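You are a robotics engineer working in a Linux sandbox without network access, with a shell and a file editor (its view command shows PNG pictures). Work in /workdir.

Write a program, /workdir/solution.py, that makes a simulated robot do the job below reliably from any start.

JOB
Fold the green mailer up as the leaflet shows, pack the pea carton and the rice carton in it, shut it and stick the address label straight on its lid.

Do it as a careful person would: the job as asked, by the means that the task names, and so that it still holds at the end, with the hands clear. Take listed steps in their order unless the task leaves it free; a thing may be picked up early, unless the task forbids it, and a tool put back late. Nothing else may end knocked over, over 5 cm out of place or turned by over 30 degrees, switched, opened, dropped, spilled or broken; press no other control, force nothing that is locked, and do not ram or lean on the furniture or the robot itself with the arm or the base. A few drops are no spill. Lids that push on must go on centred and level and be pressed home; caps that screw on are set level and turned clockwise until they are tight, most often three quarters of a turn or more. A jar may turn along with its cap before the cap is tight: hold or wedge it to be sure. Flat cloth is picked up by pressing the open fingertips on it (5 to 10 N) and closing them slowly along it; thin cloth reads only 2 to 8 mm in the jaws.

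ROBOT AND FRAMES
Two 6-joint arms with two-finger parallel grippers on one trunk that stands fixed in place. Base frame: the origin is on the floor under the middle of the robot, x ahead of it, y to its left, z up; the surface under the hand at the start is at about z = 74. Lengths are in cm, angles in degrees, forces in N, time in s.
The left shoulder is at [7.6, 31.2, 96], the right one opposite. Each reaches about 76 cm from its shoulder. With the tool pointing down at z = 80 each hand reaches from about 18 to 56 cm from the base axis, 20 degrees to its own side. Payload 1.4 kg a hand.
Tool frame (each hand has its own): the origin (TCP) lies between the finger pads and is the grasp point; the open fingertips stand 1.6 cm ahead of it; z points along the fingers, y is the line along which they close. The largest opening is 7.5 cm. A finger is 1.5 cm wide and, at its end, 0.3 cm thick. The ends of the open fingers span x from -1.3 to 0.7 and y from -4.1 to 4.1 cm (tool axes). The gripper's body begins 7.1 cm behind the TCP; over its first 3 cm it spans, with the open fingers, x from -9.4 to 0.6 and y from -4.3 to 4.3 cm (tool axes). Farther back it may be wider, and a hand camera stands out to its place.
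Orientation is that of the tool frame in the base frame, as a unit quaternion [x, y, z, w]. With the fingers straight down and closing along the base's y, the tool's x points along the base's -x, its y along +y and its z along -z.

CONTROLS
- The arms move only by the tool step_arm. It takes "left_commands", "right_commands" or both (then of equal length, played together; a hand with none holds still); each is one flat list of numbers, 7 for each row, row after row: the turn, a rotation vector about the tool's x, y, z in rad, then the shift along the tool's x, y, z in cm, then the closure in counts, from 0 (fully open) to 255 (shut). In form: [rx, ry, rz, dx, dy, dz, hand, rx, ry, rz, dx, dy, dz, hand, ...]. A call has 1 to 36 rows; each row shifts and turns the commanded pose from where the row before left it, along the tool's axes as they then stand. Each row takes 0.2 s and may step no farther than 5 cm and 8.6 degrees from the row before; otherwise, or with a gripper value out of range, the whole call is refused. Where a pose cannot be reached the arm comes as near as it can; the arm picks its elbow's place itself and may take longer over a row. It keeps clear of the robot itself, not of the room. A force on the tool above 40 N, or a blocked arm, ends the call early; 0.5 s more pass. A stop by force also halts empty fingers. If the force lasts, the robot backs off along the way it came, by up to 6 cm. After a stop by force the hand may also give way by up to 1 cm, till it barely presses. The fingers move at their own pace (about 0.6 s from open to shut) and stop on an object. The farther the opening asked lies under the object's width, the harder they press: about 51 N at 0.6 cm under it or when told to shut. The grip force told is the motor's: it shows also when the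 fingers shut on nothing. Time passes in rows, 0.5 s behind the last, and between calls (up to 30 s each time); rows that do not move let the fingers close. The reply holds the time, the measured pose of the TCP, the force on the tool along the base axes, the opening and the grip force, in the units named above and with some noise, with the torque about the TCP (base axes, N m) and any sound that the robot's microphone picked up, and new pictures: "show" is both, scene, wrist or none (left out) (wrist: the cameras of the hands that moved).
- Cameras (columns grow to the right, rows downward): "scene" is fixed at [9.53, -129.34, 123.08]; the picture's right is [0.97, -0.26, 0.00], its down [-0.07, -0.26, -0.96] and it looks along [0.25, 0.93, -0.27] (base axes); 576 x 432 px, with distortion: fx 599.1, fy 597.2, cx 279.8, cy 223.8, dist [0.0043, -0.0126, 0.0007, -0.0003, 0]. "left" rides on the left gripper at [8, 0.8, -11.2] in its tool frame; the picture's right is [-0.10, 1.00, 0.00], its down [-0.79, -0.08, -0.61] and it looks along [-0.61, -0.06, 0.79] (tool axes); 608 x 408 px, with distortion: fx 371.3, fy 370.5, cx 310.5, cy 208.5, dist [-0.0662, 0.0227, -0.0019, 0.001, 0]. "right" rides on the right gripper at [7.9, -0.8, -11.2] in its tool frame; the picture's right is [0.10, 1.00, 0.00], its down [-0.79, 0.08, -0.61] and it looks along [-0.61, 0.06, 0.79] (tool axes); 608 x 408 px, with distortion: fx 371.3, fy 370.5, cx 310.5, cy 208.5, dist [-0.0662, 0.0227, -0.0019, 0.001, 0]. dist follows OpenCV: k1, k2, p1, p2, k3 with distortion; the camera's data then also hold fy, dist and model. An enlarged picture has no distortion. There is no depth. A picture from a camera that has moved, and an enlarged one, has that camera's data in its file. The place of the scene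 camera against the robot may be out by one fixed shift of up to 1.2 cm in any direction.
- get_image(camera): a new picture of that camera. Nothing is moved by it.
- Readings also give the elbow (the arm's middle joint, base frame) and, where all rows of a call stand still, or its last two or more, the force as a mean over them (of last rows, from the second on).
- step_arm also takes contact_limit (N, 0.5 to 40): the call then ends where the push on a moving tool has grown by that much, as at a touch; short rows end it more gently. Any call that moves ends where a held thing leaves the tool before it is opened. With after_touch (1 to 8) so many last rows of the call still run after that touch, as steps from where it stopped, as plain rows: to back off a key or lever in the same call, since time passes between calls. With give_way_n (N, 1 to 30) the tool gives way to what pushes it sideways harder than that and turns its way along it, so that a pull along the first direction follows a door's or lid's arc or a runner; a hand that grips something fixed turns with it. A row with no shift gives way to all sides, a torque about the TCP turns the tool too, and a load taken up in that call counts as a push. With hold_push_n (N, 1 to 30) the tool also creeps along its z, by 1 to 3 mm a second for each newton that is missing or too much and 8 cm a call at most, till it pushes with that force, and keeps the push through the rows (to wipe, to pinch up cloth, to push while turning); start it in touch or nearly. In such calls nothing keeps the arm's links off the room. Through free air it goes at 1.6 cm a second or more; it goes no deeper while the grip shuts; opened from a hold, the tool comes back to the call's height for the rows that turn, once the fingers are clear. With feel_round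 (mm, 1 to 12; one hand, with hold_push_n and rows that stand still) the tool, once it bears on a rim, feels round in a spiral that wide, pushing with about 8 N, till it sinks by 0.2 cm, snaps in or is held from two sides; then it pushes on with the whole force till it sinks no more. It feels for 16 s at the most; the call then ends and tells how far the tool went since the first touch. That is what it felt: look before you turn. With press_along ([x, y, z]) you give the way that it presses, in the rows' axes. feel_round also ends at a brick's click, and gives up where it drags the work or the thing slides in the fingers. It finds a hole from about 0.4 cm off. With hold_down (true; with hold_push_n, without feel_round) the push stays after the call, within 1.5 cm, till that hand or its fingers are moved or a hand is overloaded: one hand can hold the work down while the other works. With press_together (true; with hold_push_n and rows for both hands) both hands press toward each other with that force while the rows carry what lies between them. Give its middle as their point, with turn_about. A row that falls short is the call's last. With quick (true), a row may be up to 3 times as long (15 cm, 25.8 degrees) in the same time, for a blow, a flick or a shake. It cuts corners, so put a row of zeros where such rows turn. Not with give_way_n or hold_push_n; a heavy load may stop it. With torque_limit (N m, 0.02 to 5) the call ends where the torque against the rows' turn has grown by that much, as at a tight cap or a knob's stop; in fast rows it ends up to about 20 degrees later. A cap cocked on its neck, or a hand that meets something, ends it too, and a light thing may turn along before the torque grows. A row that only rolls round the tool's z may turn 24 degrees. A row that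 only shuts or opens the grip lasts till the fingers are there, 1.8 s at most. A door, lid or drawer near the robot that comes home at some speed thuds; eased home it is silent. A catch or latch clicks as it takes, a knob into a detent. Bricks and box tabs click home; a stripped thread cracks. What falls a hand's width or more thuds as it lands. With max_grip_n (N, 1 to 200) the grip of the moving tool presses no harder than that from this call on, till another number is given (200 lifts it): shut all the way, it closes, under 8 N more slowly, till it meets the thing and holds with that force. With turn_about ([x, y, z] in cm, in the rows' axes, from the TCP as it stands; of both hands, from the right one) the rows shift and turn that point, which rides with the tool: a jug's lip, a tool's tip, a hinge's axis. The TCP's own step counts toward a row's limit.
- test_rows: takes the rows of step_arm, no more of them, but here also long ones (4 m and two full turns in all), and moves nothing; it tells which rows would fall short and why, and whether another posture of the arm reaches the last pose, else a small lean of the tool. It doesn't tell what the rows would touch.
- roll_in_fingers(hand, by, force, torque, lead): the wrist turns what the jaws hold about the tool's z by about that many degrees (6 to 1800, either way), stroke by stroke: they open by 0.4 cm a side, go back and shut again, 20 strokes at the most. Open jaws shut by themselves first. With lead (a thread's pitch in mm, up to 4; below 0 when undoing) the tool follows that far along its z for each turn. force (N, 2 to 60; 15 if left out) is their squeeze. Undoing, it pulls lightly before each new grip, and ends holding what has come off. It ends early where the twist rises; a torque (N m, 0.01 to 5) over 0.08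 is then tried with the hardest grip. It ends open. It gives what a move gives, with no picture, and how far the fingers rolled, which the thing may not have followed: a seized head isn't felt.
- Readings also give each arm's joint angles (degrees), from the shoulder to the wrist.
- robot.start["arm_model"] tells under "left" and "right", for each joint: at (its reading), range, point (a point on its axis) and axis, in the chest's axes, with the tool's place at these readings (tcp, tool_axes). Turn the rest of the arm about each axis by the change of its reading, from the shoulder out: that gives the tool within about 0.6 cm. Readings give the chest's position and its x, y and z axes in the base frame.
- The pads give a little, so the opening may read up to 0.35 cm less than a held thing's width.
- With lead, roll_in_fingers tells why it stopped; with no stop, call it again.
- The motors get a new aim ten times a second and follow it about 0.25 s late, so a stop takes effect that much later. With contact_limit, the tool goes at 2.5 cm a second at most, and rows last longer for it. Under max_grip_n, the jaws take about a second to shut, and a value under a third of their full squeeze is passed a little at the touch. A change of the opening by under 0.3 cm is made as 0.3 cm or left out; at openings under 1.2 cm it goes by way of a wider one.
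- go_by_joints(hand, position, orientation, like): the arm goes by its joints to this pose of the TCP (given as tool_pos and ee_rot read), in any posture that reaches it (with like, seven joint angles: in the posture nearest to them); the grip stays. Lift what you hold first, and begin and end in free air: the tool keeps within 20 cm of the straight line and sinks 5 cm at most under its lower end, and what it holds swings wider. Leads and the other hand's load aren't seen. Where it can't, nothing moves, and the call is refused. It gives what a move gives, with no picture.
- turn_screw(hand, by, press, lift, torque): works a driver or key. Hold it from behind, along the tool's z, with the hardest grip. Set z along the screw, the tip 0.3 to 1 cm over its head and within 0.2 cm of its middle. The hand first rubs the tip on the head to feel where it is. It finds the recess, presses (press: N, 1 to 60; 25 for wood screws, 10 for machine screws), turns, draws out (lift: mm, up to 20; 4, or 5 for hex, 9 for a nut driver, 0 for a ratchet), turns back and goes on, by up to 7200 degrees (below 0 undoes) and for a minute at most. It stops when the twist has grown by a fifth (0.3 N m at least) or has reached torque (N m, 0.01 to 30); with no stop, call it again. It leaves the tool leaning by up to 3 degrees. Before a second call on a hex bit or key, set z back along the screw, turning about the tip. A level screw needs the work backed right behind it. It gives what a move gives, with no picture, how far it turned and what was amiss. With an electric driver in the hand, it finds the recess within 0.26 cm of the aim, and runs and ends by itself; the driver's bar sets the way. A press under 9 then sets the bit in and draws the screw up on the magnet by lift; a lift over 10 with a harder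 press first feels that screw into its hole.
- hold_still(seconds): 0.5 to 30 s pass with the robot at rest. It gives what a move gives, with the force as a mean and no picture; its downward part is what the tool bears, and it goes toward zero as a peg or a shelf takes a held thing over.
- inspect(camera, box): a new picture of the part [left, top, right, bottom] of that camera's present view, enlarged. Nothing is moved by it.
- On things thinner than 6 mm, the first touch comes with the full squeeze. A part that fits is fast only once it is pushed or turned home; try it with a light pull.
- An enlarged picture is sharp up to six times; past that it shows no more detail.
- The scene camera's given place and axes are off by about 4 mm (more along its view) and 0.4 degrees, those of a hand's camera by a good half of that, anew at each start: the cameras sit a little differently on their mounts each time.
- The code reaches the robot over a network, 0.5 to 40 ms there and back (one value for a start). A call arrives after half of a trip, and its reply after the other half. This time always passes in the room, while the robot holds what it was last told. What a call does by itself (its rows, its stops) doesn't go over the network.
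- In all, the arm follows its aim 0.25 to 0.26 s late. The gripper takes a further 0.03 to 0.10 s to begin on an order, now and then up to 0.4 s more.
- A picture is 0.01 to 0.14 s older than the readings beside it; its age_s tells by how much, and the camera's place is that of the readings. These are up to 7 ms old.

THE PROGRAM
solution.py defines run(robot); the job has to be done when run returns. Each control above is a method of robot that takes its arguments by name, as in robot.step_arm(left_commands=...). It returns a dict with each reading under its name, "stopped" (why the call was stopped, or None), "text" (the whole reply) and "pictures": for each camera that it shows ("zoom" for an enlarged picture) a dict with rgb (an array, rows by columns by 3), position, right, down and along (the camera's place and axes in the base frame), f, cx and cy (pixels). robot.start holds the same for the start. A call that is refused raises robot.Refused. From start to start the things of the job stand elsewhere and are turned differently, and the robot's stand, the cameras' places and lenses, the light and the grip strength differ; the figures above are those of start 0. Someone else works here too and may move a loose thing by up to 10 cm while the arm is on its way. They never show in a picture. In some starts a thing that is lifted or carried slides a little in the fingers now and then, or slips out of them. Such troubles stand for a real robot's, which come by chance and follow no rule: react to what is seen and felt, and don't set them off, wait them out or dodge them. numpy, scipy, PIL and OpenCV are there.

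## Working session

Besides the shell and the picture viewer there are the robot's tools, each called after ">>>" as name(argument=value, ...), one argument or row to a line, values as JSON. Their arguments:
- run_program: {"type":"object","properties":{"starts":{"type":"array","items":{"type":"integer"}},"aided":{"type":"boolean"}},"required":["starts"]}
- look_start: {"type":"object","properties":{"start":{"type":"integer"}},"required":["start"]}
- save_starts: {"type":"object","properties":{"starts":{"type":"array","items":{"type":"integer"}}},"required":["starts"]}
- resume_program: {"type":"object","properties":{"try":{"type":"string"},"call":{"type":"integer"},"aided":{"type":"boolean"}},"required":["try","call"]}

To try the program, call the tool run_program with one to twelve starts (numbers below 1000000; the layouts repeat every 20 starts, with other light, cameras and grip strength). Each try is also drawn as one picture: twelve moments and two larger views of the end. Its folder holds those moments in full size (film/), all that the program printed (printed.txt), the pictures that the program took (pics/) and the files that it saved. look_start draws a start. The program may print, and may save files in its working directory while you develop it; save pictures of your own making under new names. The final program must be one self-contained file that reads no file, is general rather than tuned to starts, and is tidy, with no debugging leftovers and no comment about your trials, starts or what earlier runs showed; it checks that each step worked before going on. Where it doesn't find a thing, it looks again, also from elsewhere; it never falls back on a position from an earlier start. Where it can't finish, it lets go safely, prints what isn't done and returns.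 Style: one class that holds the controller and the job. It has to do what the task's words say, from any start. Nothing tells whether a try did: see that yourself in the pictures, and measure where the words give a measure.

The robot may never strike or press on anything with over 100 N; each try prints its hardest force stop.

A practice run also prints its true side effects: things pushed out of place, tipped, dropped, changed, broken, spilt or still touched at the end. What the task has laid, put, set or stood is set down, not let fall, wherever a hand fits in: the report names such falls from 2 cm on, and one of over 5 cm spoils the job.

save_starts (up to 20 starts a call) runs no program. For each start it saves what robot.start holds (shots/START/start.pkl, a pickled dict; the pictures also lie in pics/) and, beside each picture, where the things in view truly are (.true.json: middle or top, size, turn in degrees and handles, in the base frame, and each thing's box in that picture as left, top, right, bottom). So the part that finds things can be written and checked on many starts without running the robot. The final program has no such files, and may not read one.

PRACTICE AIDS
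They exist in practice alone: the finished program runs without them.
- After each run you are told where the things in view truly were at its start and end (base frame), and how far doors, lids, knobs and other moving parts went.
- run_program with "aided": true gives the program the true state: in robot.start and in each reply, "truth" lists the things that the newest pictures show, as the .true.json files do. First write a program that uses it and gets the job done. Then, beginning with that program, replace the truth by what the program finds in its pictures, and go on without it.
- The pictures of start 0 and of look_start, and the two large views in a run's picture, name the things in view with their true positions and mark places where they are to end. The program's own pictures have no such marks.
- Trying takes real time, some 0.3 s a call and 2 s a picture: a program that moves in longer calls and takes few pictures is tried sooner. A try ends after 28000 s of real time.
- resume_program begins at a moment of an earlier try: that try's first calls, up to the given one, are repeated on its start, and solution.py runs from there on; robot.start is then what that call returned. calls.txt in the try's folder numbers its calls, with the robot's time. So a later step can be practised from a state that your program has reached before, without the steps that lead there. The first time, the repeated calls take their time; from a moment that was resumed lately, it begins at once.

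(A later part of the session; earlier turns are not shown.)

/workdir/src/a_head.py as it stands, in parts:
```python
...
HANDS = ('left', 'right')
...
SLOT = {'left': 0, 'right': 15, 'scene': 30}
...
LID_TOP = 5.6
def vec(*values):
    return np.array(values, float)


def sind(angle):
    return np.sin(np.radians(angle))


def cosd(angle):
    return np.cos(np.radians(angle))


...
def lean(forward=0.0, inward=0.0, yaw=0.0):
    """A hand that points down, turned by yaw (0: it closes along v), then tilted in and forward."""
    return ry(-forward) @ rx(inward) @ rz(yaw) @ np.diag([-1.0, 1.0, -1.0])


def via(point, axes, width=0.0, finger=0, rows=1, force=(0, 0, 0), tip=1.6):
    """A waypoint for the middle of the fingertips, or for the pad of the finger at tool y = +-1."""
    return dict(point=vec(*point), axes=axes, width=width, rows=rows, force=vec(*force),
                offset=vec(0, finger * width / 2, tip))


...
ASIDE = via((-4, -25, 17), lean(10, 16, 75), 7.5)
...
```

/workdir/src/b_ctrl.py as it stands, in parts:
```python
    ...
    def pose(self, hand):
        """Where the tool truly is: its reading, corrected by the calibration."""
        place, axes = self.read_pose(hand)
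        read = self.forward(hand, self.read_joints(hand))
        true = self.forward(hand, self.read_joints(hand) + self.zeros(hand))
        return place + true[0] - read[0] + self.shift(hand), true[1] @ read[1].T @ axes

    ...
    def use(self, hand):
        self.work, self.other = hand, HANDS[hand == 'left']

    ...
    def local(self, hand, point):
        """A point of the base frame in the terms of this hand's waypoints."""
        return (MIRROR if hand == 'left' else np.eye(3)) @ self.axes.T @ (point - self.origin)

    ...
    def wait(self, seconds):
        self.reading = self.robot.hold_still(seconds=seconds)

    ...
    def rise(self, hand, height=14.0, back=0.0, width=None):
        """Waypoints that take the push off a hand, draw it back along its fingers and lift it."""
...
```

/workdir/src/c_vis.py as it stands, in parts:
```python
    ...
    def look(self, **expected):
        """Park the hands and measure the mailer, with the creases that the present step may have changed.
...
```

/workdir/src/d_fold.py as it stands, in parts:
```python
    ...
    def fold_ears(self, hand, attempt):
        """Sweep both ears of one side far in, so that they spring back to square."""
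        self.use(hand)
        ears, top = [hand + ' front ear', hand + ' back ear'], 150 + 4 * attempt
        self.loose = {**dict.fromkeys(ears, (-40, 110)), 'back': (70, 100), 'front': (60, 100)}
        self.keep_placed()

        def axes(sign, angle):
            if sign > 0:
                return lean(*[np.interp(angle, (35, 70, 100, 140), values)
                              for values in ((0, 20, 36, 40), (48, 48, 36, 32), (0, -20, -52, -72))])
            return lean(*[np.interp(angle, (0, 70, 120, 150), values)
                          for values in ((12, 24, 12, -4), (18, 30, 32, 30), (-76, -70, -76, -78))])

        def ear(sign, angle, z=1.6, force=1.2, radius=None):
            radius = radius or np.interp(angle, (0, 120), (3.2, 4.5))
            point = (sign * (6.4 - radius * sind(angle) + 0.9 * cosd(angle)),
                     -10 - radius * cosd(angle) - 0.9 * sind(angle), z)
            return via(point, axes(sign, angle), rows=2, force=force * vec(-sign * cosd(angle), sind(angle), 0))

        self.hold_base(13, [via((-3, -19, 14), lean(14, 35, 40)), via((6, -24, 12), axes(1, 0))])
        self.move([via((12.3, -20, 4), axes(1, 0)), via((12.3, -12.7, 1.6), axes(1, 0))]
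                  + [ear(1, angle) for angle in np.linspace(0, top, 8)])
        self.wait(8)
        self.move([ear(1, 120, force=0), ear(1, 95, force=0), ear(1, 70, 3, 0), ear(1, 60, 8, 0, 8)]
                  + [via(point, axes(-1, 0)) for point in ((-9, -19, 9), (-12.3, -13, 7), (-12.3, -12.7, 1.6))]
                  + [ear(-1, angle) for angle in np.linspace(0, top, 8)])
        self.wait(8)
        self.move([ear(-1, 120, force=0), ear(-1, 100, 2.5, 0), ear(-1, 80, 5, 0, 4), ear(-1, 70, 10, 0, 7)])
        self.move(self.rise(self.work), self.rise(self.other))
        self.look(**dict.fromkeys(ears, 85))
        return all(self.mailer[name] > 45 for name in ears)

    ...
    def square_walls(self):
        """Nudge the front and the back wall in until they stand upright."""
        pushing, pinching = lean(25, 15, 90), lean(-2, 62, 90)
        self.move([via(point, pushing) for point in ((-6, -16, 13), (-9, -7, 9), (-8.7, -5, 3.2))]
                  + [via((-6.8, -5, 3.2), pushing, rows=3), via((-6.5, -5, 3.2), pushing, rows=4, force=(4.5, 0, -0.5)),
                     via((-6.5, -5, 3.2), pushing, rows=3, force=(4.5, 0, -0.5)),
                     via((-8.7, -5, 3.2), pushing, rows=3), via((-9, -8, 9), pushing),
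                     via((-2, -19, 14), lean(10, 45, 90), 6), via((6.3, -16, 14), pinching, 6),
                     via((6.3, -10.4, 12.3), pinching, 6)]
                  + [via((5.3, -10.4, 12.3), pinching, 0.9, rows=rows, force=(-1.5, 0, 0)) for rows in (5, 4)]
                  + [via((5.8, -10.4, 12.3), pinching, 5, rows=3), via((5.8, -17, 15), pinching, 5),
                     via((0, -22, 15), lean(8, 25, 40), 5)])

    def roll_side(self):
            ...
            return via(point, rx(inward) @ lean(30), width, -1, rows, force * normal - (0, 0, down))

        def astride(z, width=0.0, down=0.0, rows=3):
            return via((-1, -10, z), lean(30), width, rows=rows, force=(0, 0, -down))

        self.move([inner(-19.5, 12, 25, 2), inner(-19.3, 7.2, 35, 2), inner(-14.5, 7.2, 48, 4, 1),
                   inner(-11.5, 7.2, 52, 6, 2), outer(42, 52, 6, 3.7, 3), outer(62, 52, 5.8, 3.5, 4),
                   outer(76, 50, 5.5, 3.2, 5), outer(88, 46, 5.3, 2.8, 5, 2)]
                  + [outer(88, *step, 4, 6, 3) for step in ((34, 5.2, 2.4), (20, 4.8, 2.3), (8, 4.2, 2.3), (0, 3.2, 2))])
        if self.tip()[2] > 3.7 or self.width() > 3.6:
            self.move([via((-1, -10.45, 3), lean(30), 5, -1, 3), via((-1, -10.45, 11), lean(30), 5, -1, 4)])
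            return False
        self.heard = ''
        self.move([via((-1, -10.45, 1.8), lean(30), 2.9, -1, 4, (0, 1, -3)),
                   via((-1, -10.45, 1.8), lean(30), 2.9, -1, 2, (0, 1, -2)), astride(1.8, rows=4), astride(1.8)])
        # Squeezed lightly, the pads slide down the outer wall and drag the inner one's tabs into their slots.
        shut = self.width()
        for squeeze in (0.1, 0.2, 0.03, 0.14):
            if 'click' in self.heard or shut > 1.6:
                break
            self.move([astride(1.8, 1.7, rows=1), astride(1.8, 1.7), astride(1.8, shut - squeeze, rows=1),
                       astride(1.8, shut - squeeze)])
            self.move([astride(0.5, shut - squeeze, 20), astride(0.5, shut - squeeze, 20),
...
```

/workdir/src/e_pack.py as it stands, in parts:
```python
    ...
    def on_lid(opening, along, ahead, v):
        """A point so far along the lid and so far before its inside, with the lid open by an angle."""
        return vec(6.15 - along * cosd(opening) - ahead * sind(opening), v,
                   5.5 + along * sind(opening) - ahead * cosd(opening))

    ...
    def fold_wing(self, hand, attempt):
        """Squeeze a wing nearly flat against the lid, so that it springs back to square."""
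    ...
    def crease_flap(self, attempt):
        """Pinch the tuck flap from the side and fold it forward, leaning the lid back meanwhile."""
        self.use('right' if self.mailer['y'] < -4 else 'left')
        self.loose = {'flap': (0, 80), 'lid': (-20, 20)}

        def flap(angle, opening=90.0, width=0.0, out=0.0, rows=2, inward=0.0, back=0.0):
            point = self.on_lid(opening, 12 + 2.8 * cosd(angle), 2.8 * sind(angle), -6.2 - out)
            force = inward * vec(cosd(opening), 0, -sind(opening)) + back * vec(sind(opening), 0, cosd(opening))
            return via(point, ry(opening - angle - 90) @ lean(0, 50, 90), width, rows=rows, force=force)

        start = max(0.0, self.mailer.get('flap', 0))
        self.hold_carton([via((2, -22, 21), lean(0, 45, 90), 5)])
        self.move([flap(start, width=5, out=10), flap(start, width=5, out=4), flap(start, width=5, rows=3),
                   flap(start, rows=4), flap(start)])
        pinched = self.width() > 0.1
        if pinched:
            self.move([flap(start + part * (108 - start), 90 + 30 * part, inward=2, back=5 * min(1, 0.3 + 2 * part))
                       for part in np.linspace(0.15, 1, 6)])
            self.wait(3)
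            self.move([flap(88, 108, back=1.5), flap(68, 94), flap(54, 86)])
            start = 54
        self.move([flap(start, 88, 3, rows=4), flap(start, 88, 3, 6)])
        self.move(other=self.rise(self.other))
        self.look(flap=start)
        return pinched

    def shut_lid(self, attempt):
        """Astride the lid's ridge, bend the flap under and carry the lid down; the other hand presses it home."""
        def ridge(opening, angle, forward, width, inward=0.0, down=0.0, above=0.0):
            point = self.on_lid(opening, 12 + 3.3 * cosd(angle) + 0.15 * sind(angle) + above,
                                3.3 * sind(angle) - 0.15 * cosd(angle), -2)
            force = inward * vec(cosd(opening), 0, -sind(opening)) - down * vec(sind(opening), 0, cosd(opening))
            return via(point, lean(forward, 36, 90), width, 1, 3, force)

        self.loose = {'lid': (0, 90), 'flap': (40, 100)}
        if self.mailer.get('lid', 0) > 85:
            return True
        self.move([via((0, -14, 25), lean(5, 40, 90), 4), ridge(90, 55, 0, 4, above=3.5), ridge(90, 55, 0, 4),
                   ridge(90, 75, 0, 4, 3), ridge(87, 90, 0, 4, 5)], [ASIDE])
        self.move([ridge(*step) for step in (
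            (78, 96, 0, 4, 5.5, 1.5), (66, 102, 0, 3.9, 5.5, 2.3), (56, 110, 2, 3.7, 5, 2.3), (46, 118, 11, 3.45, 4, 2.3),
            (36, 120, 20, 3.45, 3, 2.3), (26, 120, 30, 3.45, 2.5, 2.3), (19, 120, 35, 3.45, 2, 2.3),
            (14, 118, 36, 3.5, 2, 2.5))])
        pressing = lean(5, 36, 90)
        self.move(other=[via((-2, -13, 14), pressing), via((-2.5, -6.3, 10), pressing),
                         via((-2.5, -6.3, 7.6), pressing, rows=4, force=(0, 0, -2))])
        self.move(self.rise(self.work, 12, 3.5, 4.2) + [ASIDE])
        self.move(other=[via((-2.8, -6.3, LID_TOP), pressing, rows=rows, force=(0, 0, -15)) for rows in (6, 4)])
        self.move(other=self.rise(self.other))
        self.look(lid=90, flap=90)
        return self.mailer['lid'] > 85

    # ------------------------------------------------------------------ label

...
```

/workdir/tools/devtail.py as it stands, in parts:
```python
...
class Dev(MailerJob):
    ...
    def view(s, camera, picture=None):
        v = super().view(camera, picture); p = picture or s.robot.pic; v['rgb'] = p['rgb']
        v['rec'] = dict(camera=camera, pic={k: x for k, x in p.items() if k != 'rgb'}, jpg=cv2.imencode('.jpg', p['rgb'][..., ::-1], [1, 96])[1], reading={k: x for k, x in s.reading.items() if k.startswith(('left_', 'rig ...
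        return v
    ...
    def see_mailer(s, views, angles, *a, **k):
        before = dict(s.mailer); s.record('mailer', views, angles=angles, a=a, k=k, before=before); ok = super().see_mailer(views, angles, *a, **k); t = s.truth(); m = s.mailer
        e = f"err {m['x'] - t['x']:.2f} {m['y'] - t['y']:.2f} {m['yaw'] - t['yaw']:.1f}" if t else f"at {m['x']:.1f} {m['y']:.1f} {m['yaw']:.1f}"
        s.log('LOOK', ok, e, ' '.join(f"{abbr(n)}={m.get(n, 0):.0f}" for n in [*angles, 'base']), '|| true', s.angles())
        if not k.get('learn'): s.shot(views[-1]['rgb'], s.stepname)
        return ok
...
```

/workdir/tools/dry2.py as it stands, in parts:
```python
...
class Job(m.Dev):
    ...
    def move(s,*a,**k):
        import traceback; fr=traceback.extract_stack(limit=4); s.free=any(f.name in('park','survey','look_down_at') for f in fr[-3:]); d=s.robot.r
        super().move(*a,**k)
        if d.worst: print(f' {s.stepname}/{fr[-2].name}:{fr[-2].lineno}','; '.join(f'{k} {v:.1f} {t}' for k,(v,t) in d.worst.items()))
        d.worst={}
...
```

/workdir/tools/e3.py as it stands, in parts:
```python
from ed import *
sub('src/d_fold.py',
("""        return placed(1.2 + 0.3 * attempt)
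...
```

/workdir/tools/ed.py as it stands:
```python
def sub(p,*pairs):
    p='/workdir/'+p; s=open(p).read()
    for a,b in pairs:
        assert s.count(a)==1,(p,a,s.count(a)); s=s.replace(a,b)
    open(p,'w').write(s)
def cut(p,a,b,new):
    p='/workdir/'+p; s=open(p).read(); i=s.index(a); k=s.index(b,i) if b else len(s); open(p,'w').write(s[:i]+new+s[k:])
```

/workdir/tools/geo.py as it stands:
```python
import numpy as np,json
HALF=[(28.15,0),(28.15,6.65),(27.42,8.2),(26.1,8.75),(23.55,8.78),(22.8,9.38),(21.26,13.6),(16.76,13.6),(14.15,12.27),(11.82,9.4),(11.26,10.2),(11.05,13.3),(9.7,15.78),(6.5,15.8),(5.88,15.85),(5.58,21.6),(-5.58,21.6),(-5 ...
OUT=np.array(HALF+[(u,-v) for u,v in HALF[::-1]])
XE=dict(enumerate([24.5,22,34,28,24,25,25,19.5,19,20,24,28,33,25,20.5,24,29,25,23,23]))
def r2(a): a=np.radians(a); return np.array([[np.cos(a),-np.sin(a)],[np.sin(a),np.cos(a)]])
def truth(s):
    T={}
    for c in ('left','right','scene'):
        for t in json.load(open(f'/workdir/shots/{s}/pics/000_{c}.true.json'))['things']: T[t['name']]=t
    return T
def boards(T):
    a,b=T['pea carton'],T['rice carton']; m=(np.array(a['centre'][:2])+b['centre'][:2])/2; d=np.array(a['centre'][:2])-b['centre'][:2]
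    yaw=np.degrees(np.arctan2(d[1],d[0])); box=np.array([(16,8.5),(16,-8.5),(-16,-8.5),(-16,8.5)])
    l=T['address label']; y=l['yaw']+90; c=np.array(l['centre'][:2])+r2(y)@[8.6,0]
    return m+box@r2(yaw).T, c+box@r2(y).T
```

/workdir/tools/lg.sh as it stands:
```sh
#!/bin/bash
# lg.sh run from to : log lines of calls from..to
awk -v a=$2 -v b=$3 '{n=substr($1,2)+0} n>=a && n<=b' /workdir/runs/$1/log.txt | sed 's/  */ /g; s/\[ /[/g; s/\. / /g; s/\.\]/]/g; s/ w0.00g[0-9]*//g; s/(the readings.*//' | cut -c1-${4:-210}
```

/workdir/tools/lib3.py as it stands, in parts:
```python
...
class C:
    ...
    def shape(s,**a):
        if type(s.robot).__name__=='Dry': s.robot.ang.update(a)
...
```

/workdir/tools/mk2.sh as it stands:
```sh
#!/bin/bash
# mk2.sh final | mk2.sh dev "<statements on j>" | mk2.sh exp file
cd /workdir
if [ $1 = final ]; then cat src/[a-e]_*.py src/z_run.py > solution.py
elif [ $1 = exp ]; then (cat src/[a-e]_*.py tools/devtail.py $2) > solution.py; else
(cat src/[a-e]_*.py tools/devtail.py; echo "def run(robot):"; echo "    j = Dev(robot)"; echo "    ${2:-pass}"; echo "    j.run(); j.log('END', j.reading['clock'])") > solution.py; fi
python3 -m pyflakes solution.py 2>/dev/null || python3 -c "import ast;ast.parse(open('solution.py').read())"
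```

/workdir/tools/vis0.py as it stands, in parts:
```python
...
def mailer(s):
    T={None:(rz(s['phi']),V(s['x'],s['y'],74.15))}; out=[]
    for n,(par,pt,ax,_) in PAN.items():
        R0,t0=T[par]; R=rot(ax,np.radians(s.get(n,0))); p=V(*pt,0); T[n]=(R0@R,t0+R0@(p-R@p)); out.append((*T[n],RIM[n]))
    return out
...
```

View /workdir/runs/083_start111/sheet0.jpg

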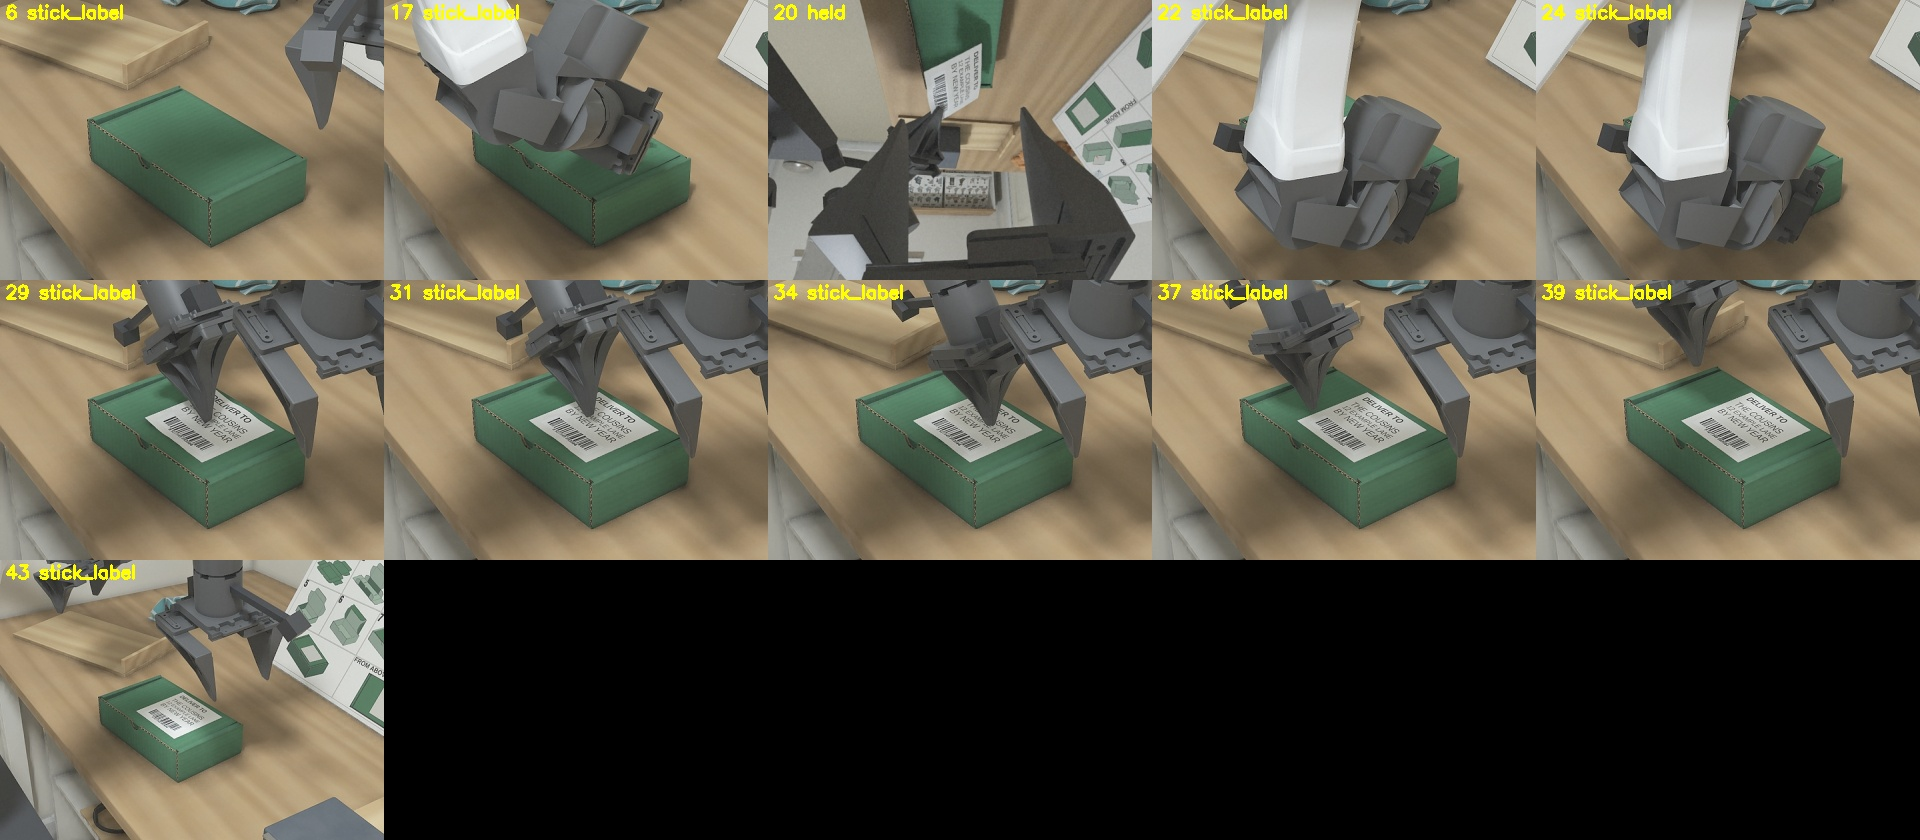

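```bash
cd /workdir; ls runs/083_start111/film | tail -4; python3 -c "
import cv2; im=cv2.imread('runs/083_start111/film.png'); print(im.shape); cv2.imwrite('/tmp/a.jpg', im[int(im.shape[0]*0.55):])"; tools/lg.sh 084_start105 0 70 170 | grep -v "park" | sed 's/|| true.*|/|/; s/fw=.*|/|/'
```

```text
08_667s.png
09_684s.png
10_697s.png
11_710s.png
(1000, 1280, 3)
[4] STEP 14 shut_lid 0 t 666.1 real 3
[5] shut_lid L[0 -14 25.1] d[0 0 0.1] F[-4 0 -2] w4.03g0 a0 R[-3.9 -24.9 17 ] d[0.1 0.1 0 ] F[5 2 1] w7.49g0 a0 >> x=43.0 yaw=-4 rG=92 lG=92 rt=80 lt=86 rw=90 lfe=90 rfe=
[7] shut_lid L[3.2 -1.9 22.7] d[-0.3 0.1 -0.3] F[-4 -2 -1] w4.03g0 a1 
[9] shut_lid L[3.5 -1.9 20.7] d[-0 0.1 1.2] F[-2 -2 -1] w4.03g0 a2 >> bw=91 lbe=90
[11] shut_lid L[2.8 -2 18.4] d[-0.2 -0 -0.1] F[2 0 3] w4.03g0 a1 >> tf=81
[13] shut_lid L[2.2 -2.1 17.2] d[-0 -0.1 -0.3] F[5 2 6] w4.06g0 a1 >> tf=100 lid=5
[15] shut_lid L[-0.4 -2.1 15.8] d[-0.9 -0.1 -0.6] F[9 3 5] w4.06g0 a3 >> lid=19 fw=90
[17] shut_lid L[-3 -2.2 13.4] d[-1.5 -0.2 -1.3] F[4 2 5] w4.06g1 a4 >> lid=36
[19] STOP stopped in row 3 (left hand): the held thing left the tool; the commanded pose is now the measured one
[20] move L[-3.3 -2.2 12.5] d[-0.7 -0.2 -0.3] F[-2 1 8] w3.58g3 a2 >> tf=107 lid=40
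[20] shut_lid L[-3.3 -2.2 12.5] d[-0.7 -0.2 -0.3] F[-2 1 8] w3.58g3 a2 
[22] STOP stopped in row 3 (left hand): the held thing left the tool; the commanded pose is now the measured one
[23] move L[-3.8 -2.1 10.6] d[-0.4 -0.1 -0.4] F[-1 2 7] w3.26g4 a1 >> x=43.6 y=-0.3 tf=112 lid=52
[23] shut_lid L[-3.8 -2.1 10.6] d[-0.4 -0.1 -0.4] F[-1 2 7] w3.26g4 a1 
[25] shut_lid L[-4.1 -2.2 8.8] d[-0.1 -0.2 -0.5] F[2 2 1] w3.39g4 a1 >> x=44.2 tf=105 lid=63 pea [44.1, -3.6, 75.7]175.0/0 rice[44.2, 4.3, 75.7]175.0/0
[27] shut_lid L[-4.6 -2.1 7.1] d[-0 -0.1 -0.4] F[2 2 2] w3.36g2 a1 >> lid=71
[29] shut_lid L[-4.7 -2.1 6 ] d[0.1 -0.1 -0.2] F[1 0 6] w3.33g1 a0 >> tf=100 lid=77
[31] shut_lid L[-3.9 -1.9 6 ] d[1 0.1 0.8] F[-1 0 7] w3.58g0 a2 >> x=45.1 pea [45.0, -3.8, 75.7]175.0/0 rice[45.1, 4.1, 75.7]175.0/0
[33] shut_lid R[-1.8 -12.9 14.1] d[0.2 0.1 0.1] F[-6 -1 -1] a1 
[35] shut_lid R[-2.7 -6.4 9.8] d[-0.2 -0.1 -0.2] F[-3 -2 1] a1 
[37] shut_lid R[-2.8 -6.4 7.5] d[-0.3 -0.1 -0.1] F[0 0 5] a1 >> lid=82
[39] shut_lid L[-3.6 -1.8 6.3] d[0.3 0.1 0.4] F[-1 -1 -2] w4.32g0 a1 
[41] shut_lid L[-5.4 -4 9.8] d[0.3 0 0.2] F[3 2 -3] w4.32g0 a1 >> rbe=90
[43] shut_lid L[-5.7 -4.2 9.5] d[-0 -0.2 -0.4] F[0 0 -2] w4.32g0 a1 
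[45] shut_lid L[-4.1 -25.3 16.9] d[-0.1 -0.3 -0.1] F[-6 0 -3] w7.49g0 a1 
[47] shut_lid R[-3.7 -7.1 5.2] d[-0.9 -0.8 -0.4] F[-1 -1 20] a3 >> tf=88 lid=91
[49] shut_lid R[-3.7 -7.1 5.2] d[-0.9 -0.8 -0.4] F[-1 -1 21] a3 
[51] shut_lid R[-3.6 -6.6 5.6] d[0.1 0.4 0.5] F[3 0 -1] a1 
[53] shut_lid R[-3.8 -6.8 6.6] d[-0.1 0.3 -0 ] F[-1 0 -3] a1 
[55] shut_lid R[-3.8 -6.9 12.7] d[-0.1 0.2 0 ] F[-4 -2 -2] a0 
[62] LOOK True err 0.25 -0.06 -0.3 lid=106 tf=66 b=0 | 45.1
[62] DONE shut_lid | 45.1 -0.5 -5
[62] END 707.5
```

View /tmp/a.jpg

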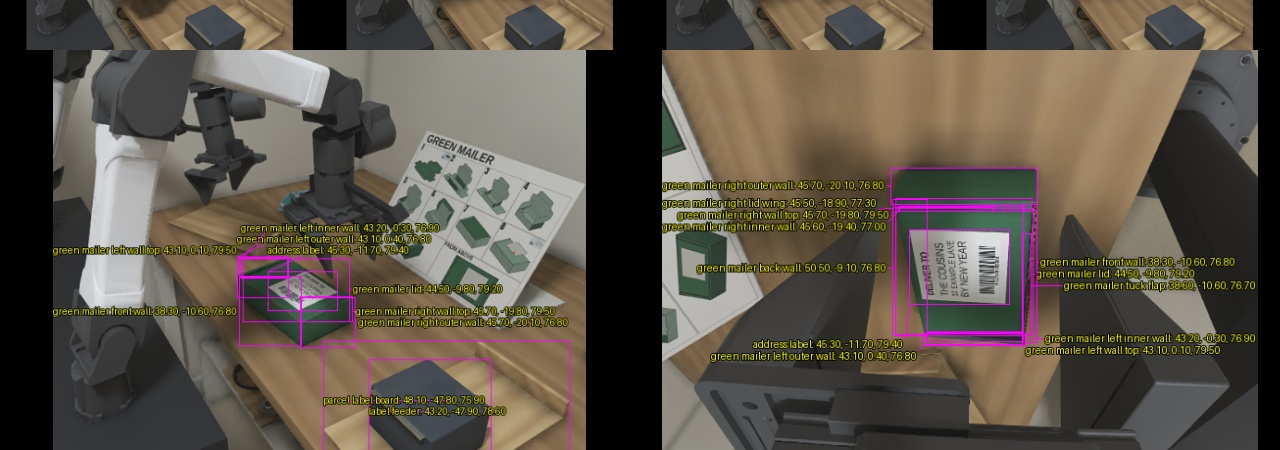

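```bash
cd /workdir; tools/lg.sh 082_start102 9 42 150 | grep -v "park" | sed 's/|| true.*|/|/; s/fw=.*|/|/'; python3 -c "
import cv2; im=cv2.imread('runs/082_start102/sheet0.jpg'); cv2.imwrite('/tmp/a.jpg', im[:560])"
```

```text
[10] fold_ears L[12.2 -12.6 1.1] d[-0.1 0.1 -0.5] F[-4 -1 0] a12 
[12] fold_ears L[7.1 -12.9 1.7] d[-0.2 0.3 0.1] F[2 0 -2] a1 >> lbe=10
[14] fold_ears L[6.2 -13 2.2] d[0.2 0.5 0.6] F[3 0 -1] a2 >> lbe=32
[16] fold_ears L[4.6 -13.1 1.7] d[0.1 0.2 0.1] F[1 -1 1] a1 >> lbe=43
[18] fold_ears L[2.7 -12.4 0.9] d[-0.6 0.1 -0.7] F[7 0 -5] a1 >> bw=76 lbe=55
[20] fold_ears L[2 -11.1 1.2] d[-0.4 0.1 -0.4] F[5 1 -3] a1 >> lbe=74
[22] fold_ears L[1.8 -9.4 1.3] d[-0.2 0.2 -0.3] F[6 1 -5] a0 >> lbe=94
[24] fold_ears L[2.2 -7.8 1.5] d[-0.1 0.1 -0.1] F[-4 -3 2] a0 >> bw=66 lbe=111
[26] fold_ears L[3.1 -6.4 1.4] d[-0.2 0.2 -0.2] F[-3 -1 2] a0 >> bw=60 lbe=127
[29] fold_ears L[1.8 -8.8 1 ] d[-0.3 -0.2 -0.6] F[2 2 -3] a1 >> bw=67 lbe=92
[31] fold_ears L[1.9 -10.6 1.1] d[-0.2 -0 -0.5] F[0 0 -2] a1 >> lbe=74
[33] fold_ears L[3.2 -12.2 3.1] d[0.3 0 0.1] F[-3 1 1] a1 
[35] fold_ears L[-0 -14.7 7.9] d[0 0.1 -0.1] F[7 1 -4] a0 
[37] fold_ears L[-8.9 -19 9 ] d[0.1 -0 -0 ] F[3 0 -1] a0 
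[39] fold_ears L[-12.3 -13 6.8] d[0 -0 -0.2] F[-2 -3 2] a0 
[41] fold_ears L[-12.4 -12.8 1.5] d[-0.1 -0.1 -0.1] F[1 -1 2] a0 
```

View /tmp/a.jpg

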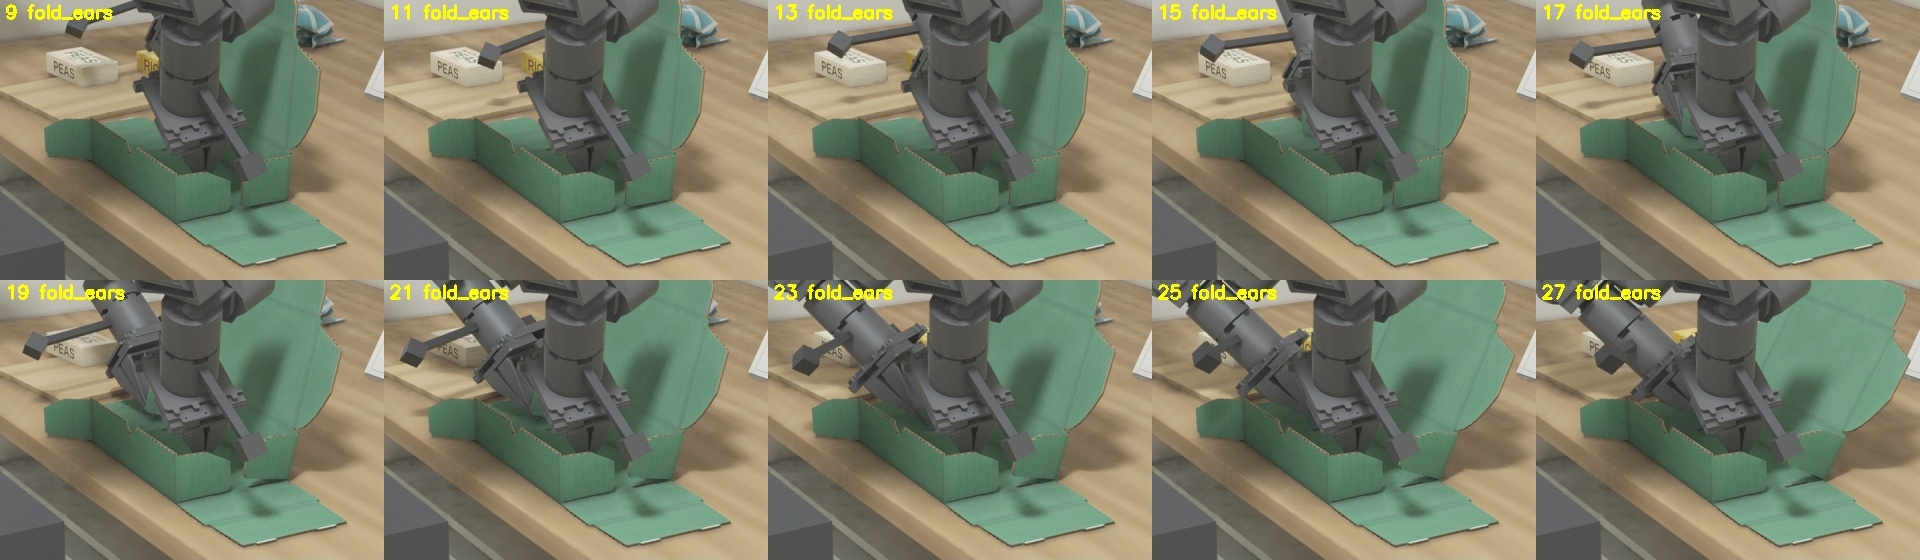

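```bash
cd /workdir/tools; python3 - <<'E'
from ed import *
cut('src/e_pack.py',"    def shut_lid(self, attempt):","    # ------------------------------------------------------------------ label",'''    def lift_lid(self):
        """Hook a lid that has sprung half open under its flap and lean it far back."""
        start = max(90 - self.mailer['lid'], 25)

        def under(opening, ahead=3.5):
            return via(self.on_lid(opening, 12, ahead, -3), lean(np.interp(opening, (40, 110), (68, 50)), 40, 90), rows=2)

        low = self.on_lid(start, 12, 4, -3)
        self.move([via((-10, -14, 19), lean(35, 40, 90)), via(low + (-8, -2, 2), lean(55, 55, 90)), under(start, 4)]
                  + [under(opening) for opening in np.linspace(start, 125, 7)[1:]], [ASIDE])
        self.wait(5)
        self.move([under(opening) for opening in (105, 85, 65, 50)]
                  + [via(self.on_lid(50, 12, 4, -3) + (-7, -5, 1), lean(55, 55, 90)), via((-10, -18, 19), lean(25, 30, 90))])
        self.look(lid=25)

    def shut_lid(self, attempt):
        """Astride the lid's ridge, bend the flap under and carry the lid down; the other hand presses it home."""
        def push(opening, inward, down):
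            return inward * vec(cosd(opening), 0, -sind(opening)) - down * vec(sind(opening), 0, cosd(opening))

        def ridge(opening, angle, width, inward=0.0, above=0.0):
            point = self.on_lid(opening, 12 + 3.3 * cosd(angle) + 0.15 * sind(angle) + above,
                                3.3 * sind(angle) - 0.15 * cosd(angle), -2)
            return via(point, lean(0, 36, 90), width, 1, 3, push(opening, inward, -0.05 * inward))

        def carried(angle, inward):
            return via(self.on_lid(angle, radius, 0, -2), lean(min(52 - angle, 36), 36, 90), width, rows=3,
                       force=push(angle, inward, np.interp(angle, (20, 50), (2, 1.2))))

        wings = {hand + ' wing': (50, 100) for hand in HANDS}
        self.loose = {'lid': (0, 90), 'flap': (40, 100), **wings}
        if self.mailer['lid'] > 85:
            return True
        if self.mailer['lid'] > 36:
            self.lift_lid()
        for hand in HANDS:
            if self.mailer['lid'] < 20 and self.mailer[hand + ' wing'] < 84:
                self.fold_wing(hand, attempt)
        self.use('right' if self.mailer['y'] < -4 else 'left')
        self.loose = {'lid': (0, 90), 'flap': (40, 100)}
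        start = np.clip(90 - self.mailer['lid'], 50, 90)
        self.move([via((0, -14, 25), lean(5, 40, 90), 4), ridge(start, 55, 4, above=3.5), ridge(start, 55, 4),
                   ridge(start, 75, 4, 3)]
                  + [ridge(start + part * (min(start, 56) - start), *step) for part, step in (
                      (0.1, (90, 4, 5)), (0.35, (96, 4, 5.5)), (0.7, (102, 3.9, 5.5)), (1, (108, 3.7, 5)))], [ASIDE])
        # The deeper the ridge sits in the jaws, the wider they stay for the flap to be bent by 120 degrees.
        place, axes = self.pose(self.work)
        u, _, z = self.local(self.work, place + 1.6 * axes[:, 2]) - self.on_lid(0, 0, 0, 0)
        radius, angle = np.hypot(u, z) - 0.1, np.degrees(np.arctan2(z, -u))
        width = np.clip(0.3 + 1.33 * (12 - radius), 2.2, 3.5)
        self.move([carried(angle, 4)] + [carried(step, 1.2) for step in np.linspace(angle, 6.5, 6)[1:]])
        pressing = lean(5, 36, 90)
        self.move(other=[via((-2, -13, 14), pressing), via((-2.5, -6.3, 10), pressing),
                         via((-2.5, -6.3, 7.5), pressing, rows=4, force=(0, 0, -2))])
        self.move(self.rise(self.work, 12, 3.5, width + 0.8) + [ASIDE])
        self.move(other=[via((-2.5, -6.3, LID_TOP), pressing, rows=rows, force=(0, 0, -15)) for rows in (6, 4)])
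        self.move(other=self.rise(self.other))
        self.look(lid=90, flap=90)
        if self.mailer['lid'] < 85:
            self.see_mailer([self.view(camera) for camera in SLOT], {**self.loose, **wings})
        return self.mailer['lid'] > 85

''')
sub('src/e_pack.py',("self.loose = {'flap': (0, 80), 'lid': (-20, 20)}","self.loose = {'flap': (0, 80), 'lid': (-20, 20), 'left wing': (60, 100), 'right wing': (60, 100)}"))
sub('src/d_fold.py',("""        def ear(sign, angle, z=1.6, force=1.2, radius=None):
            radius = radius or np.interp(angle, (0, 120), (3.2, 4.5))
""","""        def ear(sign, angle, z=None, force=1.2, radius=None):
            # On the back ear the finger sinks as it goes, so that its friction keeps the back wall upright.
            z = z or np.interp(angle, (20, 150), (3.1 if sign > 0 else 1.6, 1.6))
            radius = radius or np.interp(angle, (0, 120), (3.2, 4.5))
"""),("via((12.3, -20, 4), axes(1, 0)), via((12.3, -12.7, 1.6), axes(1, 0))","via((12.3, -20, 5), axes(1, 0)), via((12.3, -12.7, 3.1), axes(1, 0))"),
("[ear(1, 120, force=0), ear(1, 95, force=0), ear(1, 70, 3, 0), ear(1, 60, 8, 0, 8)]","[ear(1, 120, 1.6, 0), ear(1, 95, 1.6, 0), ear(1, 70, 3, 0), ear(1, 60, 8, 0, 8)]"),
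("""        pushing, pinching = lean(25, 15, 90), lean(-2, 62, 90)
""","""        pushing, pinching = lean(25, 15, 90), lean(-2, 62, 90)
        wing = 6.3 + 12.3 * cosd(min(self.mailer['back'], 90))
"""),("""via((6.3, -16, 14), pinching, 6),
                     via((6.3, -10.4, 12.3), pinching, 6)]""","""via((wing, -16, 14), pinching, 6.5),
                     via((wing, -10.4, 12.3), pinching, 6.5)]"""),
("(8, 4.2, 2.3), (0, 3.2, 2))])","(8, 4.2, 2.3), (0, 3.2, 2))],\n                  grip=15)"),
("astride(1.8, rows=4), astride(1.8)])","astride(1.8, rows=4), astride(1.8)],\n                  grip=200)"),
("via((-1, -10.45, 11), lean(30), 5, -1, 4)])","via((-1, -10.45, 11), lean(30), 5, -1, 4)], grip=200)"),
("'back': (70, 100), 'front': (60, 100)}","'back': (60, 100), 'front': (60, 100)}"))
E
cd ..; timeout 500 python3 tools/dry2.py 5 2>&1 | tail -25 | cut -c1-220
```

```text
 fold_ears r/fold_ears:1118 feeder 0.4 body
 fold_side r/raise_side:1151 feeder 0.1 body
 fold_side r/raise_side:1151 feeder 0.7 body
 fold_side r/raise_side:1164 feeder 0.2 body
 fold_side r/raise_side:1168 feeder -0.3 body
 fold_side r/square_walls:1182 touch 1.3 body-body
 fold_side r/roll_side:1205 feeder 0.4 body
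FAILED stick_label 0 304
FAILED stick_label 1 319
FAILED stick_label 2 334
FAILED stick_label 3 349
Not finished: the label is not stuck on (the step failed each time); the steps after that are not done.
t 689 at 39.6 0.9
```

```bash
cd /workdir; sed -n 60,100p tools/dry2.py | cut -c1-330; ls /tmp/dry* 2>/dev/null | head
```

```text
            if s.held and s.held[0]==k:
                o=p+R@s.held[2]; t['yaw'],t['pitch'],t['roll']=Rot.from_matrix(R@s.held[3]).as_euler('ZYX',degrees=True); t.update(x=o[0],y=o[1],z=o[2]-74)
            elif not s.held and h in rows and s.w[h]<0.1 and np.linalg.norm(p-o)<3.5 and j.stepname in('pack '+k[0],'stick_label'*(k=='label')): s.held=(k,h,R.T@(o-p),R.T@Q)
        return s.reply()
class Job(m.Dev):
    k=0
    def command(s,hand,goal):
        r=super().command(hand,goal); d=s.robot.r; d.gw[hand]=goal['width']; s.k+=1; p,R=s.forward(hand,s.joints[hand])[:2]
        d.note(hand+' short',-np.linalg.norm(p+s.shift(hand)-goal['place']),-0.5,'cm'); d.note(hand+' turn',-np.degrees(np.linalg.norm(m.rotvec(R@goal['axes'].T))),-3,'deg')
        if s.k%3==0:
            S={h:spheres(d.A[h],s.joints[h],d.gw[h],h) for h in d.A}; g=gap(*S.values()); d.note('touch',g[0],1.5,g[1])
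            ang={OLD[k]:v for k,v in s.mailer.items() if k in OLD}; key=str({k:round(v) for k,v in ang.items()})
            if key!=getattr(s,'key',0): s.key=key; Cl=clouds(ang); s.names=sum([[n]*len(v) for n,v in Cl.items()],[]); s.tree=cKDTree(np.vstack(list(Cl.values())))
            for part,sp in S[hand].items():
                if part=='finger' and not s.free: continue
                dd,i=s.tree.query((sp[:,:3]-[s.mailer['x'],s.mailer['y'],74])@m.rz(s.mailer['yaw'])); dd=dd-sp[:,3]-0.15; jj=dd.argmin()
                if s.free or CLOUD: d.note(hand[0].upper()+':'+s.names[i[jj]],dd[jj],0.7,part)
                d.note(hand[0].upper()+':table',(sp[:,2]-sp[:,3]).min()-74,0.7,part)
                l=d.th['label']; g=boxgap({part:sp},np.array([l['x'],l['y'],78.6])+m.rz(l['yaw'])@[5.25,0,0],m.rz(l['yaw']),np.array([6,6,3.8]))
                if l['z']>8 and not d.held: d.note('feeder',g[0],0.7,part)
        return r
    free=False
    def move(s,*a,**k):
        import traceback; fr=traceback.extract_stack(limit=4); s.free=any(f.name in('park','survey','look_down_at') for f in fr[-3:]); d=s.robot.r
        super().move(*a,**k)
        if d.worst: print(f' {s.stepname}/{fr[-2].name}:{fr[-2].lineno}','; '.join(f'{k} {v:.1f} {t}' for k,(v,t) in d.worst.items()))
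        d.worst={}
CLOUD=os.environ.get('CLOUD')
os.makedirs(f'/tmp/dry{sys.argv[1]}',exist_ok=True); os.chdir(f'/tmp/dry{sys.argv[1]}')
d=Dry(int(sys.argv[1])); d.gw=dict(d.w); j=Job(d); d.job=j
for c in ('left','right','scene'): d.start['pictures'][c]=d.get_image(c)['pictures'][c]
if len(sys.argv)>2: j.LAST=int(sys.argv[2])
j.run(); print('t',round(d.t),'at',j.mailer['x'].round(1),j.mailer['y'].round(1))
/tmp/dry.py
/tmp/dry_0.txt
/tmp/dry_11.txt
/tmp/dry_14.txt
/tmp/dry_2.txt
/tmp/dry_8.txt

/tmp/dry0:
log.txt
rec.pkl
```

```bash
cd /workdir; awk '{n=substr($1,2)+0} n>=289 && n<=305' /tmp/dry5/log.txt | sed 's/  */ /g' | cut -c1-200 | tail -14
```

```text
[292] THING label {'x': 38.9, 'y': -31.0, 'z': 8.5, 'yaw': -4.2} None
[294] move R[-5.5 -2.2 2. ] d[-0. -0. 0.] F[0 0 0] w3.97g0 a0 heard: click 
[295] THING label {'x': 39.0, 'y': -31.1, 'z': 8.5, 'yaw': -4.0} None
[296] move R[-0.8 -2.2 0.8] d[-0. -0. 0.] F[0 0 0] w0.59g0 a0 heard: click 
[297] move R[-0.8 -2.2 0.8] d[-0. -0. -0.] F[0 0 0] w0.26g0 a0 heard: click 
[298] move R[-0.8 -2.2 2.6] d[-0. -0. -0.] F[0 0 0] w0.26g0 a0 heard: click 
[299] move R[-1.8 -2.2 8.8] d[0. 0. 0.] F[0 0 0] w0.26g0 a0 heard: click 
[300] move L[ 1. -12. 25.] d[ 0. -0. -0.] F[-1 0 -1] w7.50g0 a0 R[-2.4 -4.2 13.6] d[-0. -0. -0.] F[0 0 0] w0.26g0 a0 heard: click 
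[303] THING label {'x': 38.5, 'y': -1.1, 'z': 13.0, 'yaw': 5.4, 'pitch': 26.7, 'bend': 0.0, 'roll': 1.0} None
[303] doubt {'x': np.float64(0.59), 'y': np.float64(0.8), 'z': np.float64(0.6), 'yaw': np.float64(6.32), 'pitch': np.float64(9.84), 'roll': np.float64(5.82), 'bend': np.float64(10.0)} 3
[304] move L[ -4. -25. 17.] d[-0. -0. 0.] F[-1 0 -1] w7.50g0 a0 R[ -2.4 -16. 17.6] d[0. 0. 0.] F[0 0 0] w0.26g0 a0 heard: click 
[304] FAILED stick_label 
[304] STEP 15 stick_label 1 t 603.7000000000004 real 25
[305] move L[ -4. -25. 17.] d[ 0. -0. -0.] F[-1 0 -1] w7.50g0 a0 R[ -3. -26. 19.] d[-0. -0. 0.] F[0 0 0] w7.50g0 a0 heard: click 
```

```bash
cd /workdir; sed -i 's/np.linalg.norm(p-o)<3.5/np.linalg.norm(p-o)<5/' tools/dry2.py
tools/mk2.sh dev "j.TRIES=3; j.TRACE=True"
```

```text
(no output)
```

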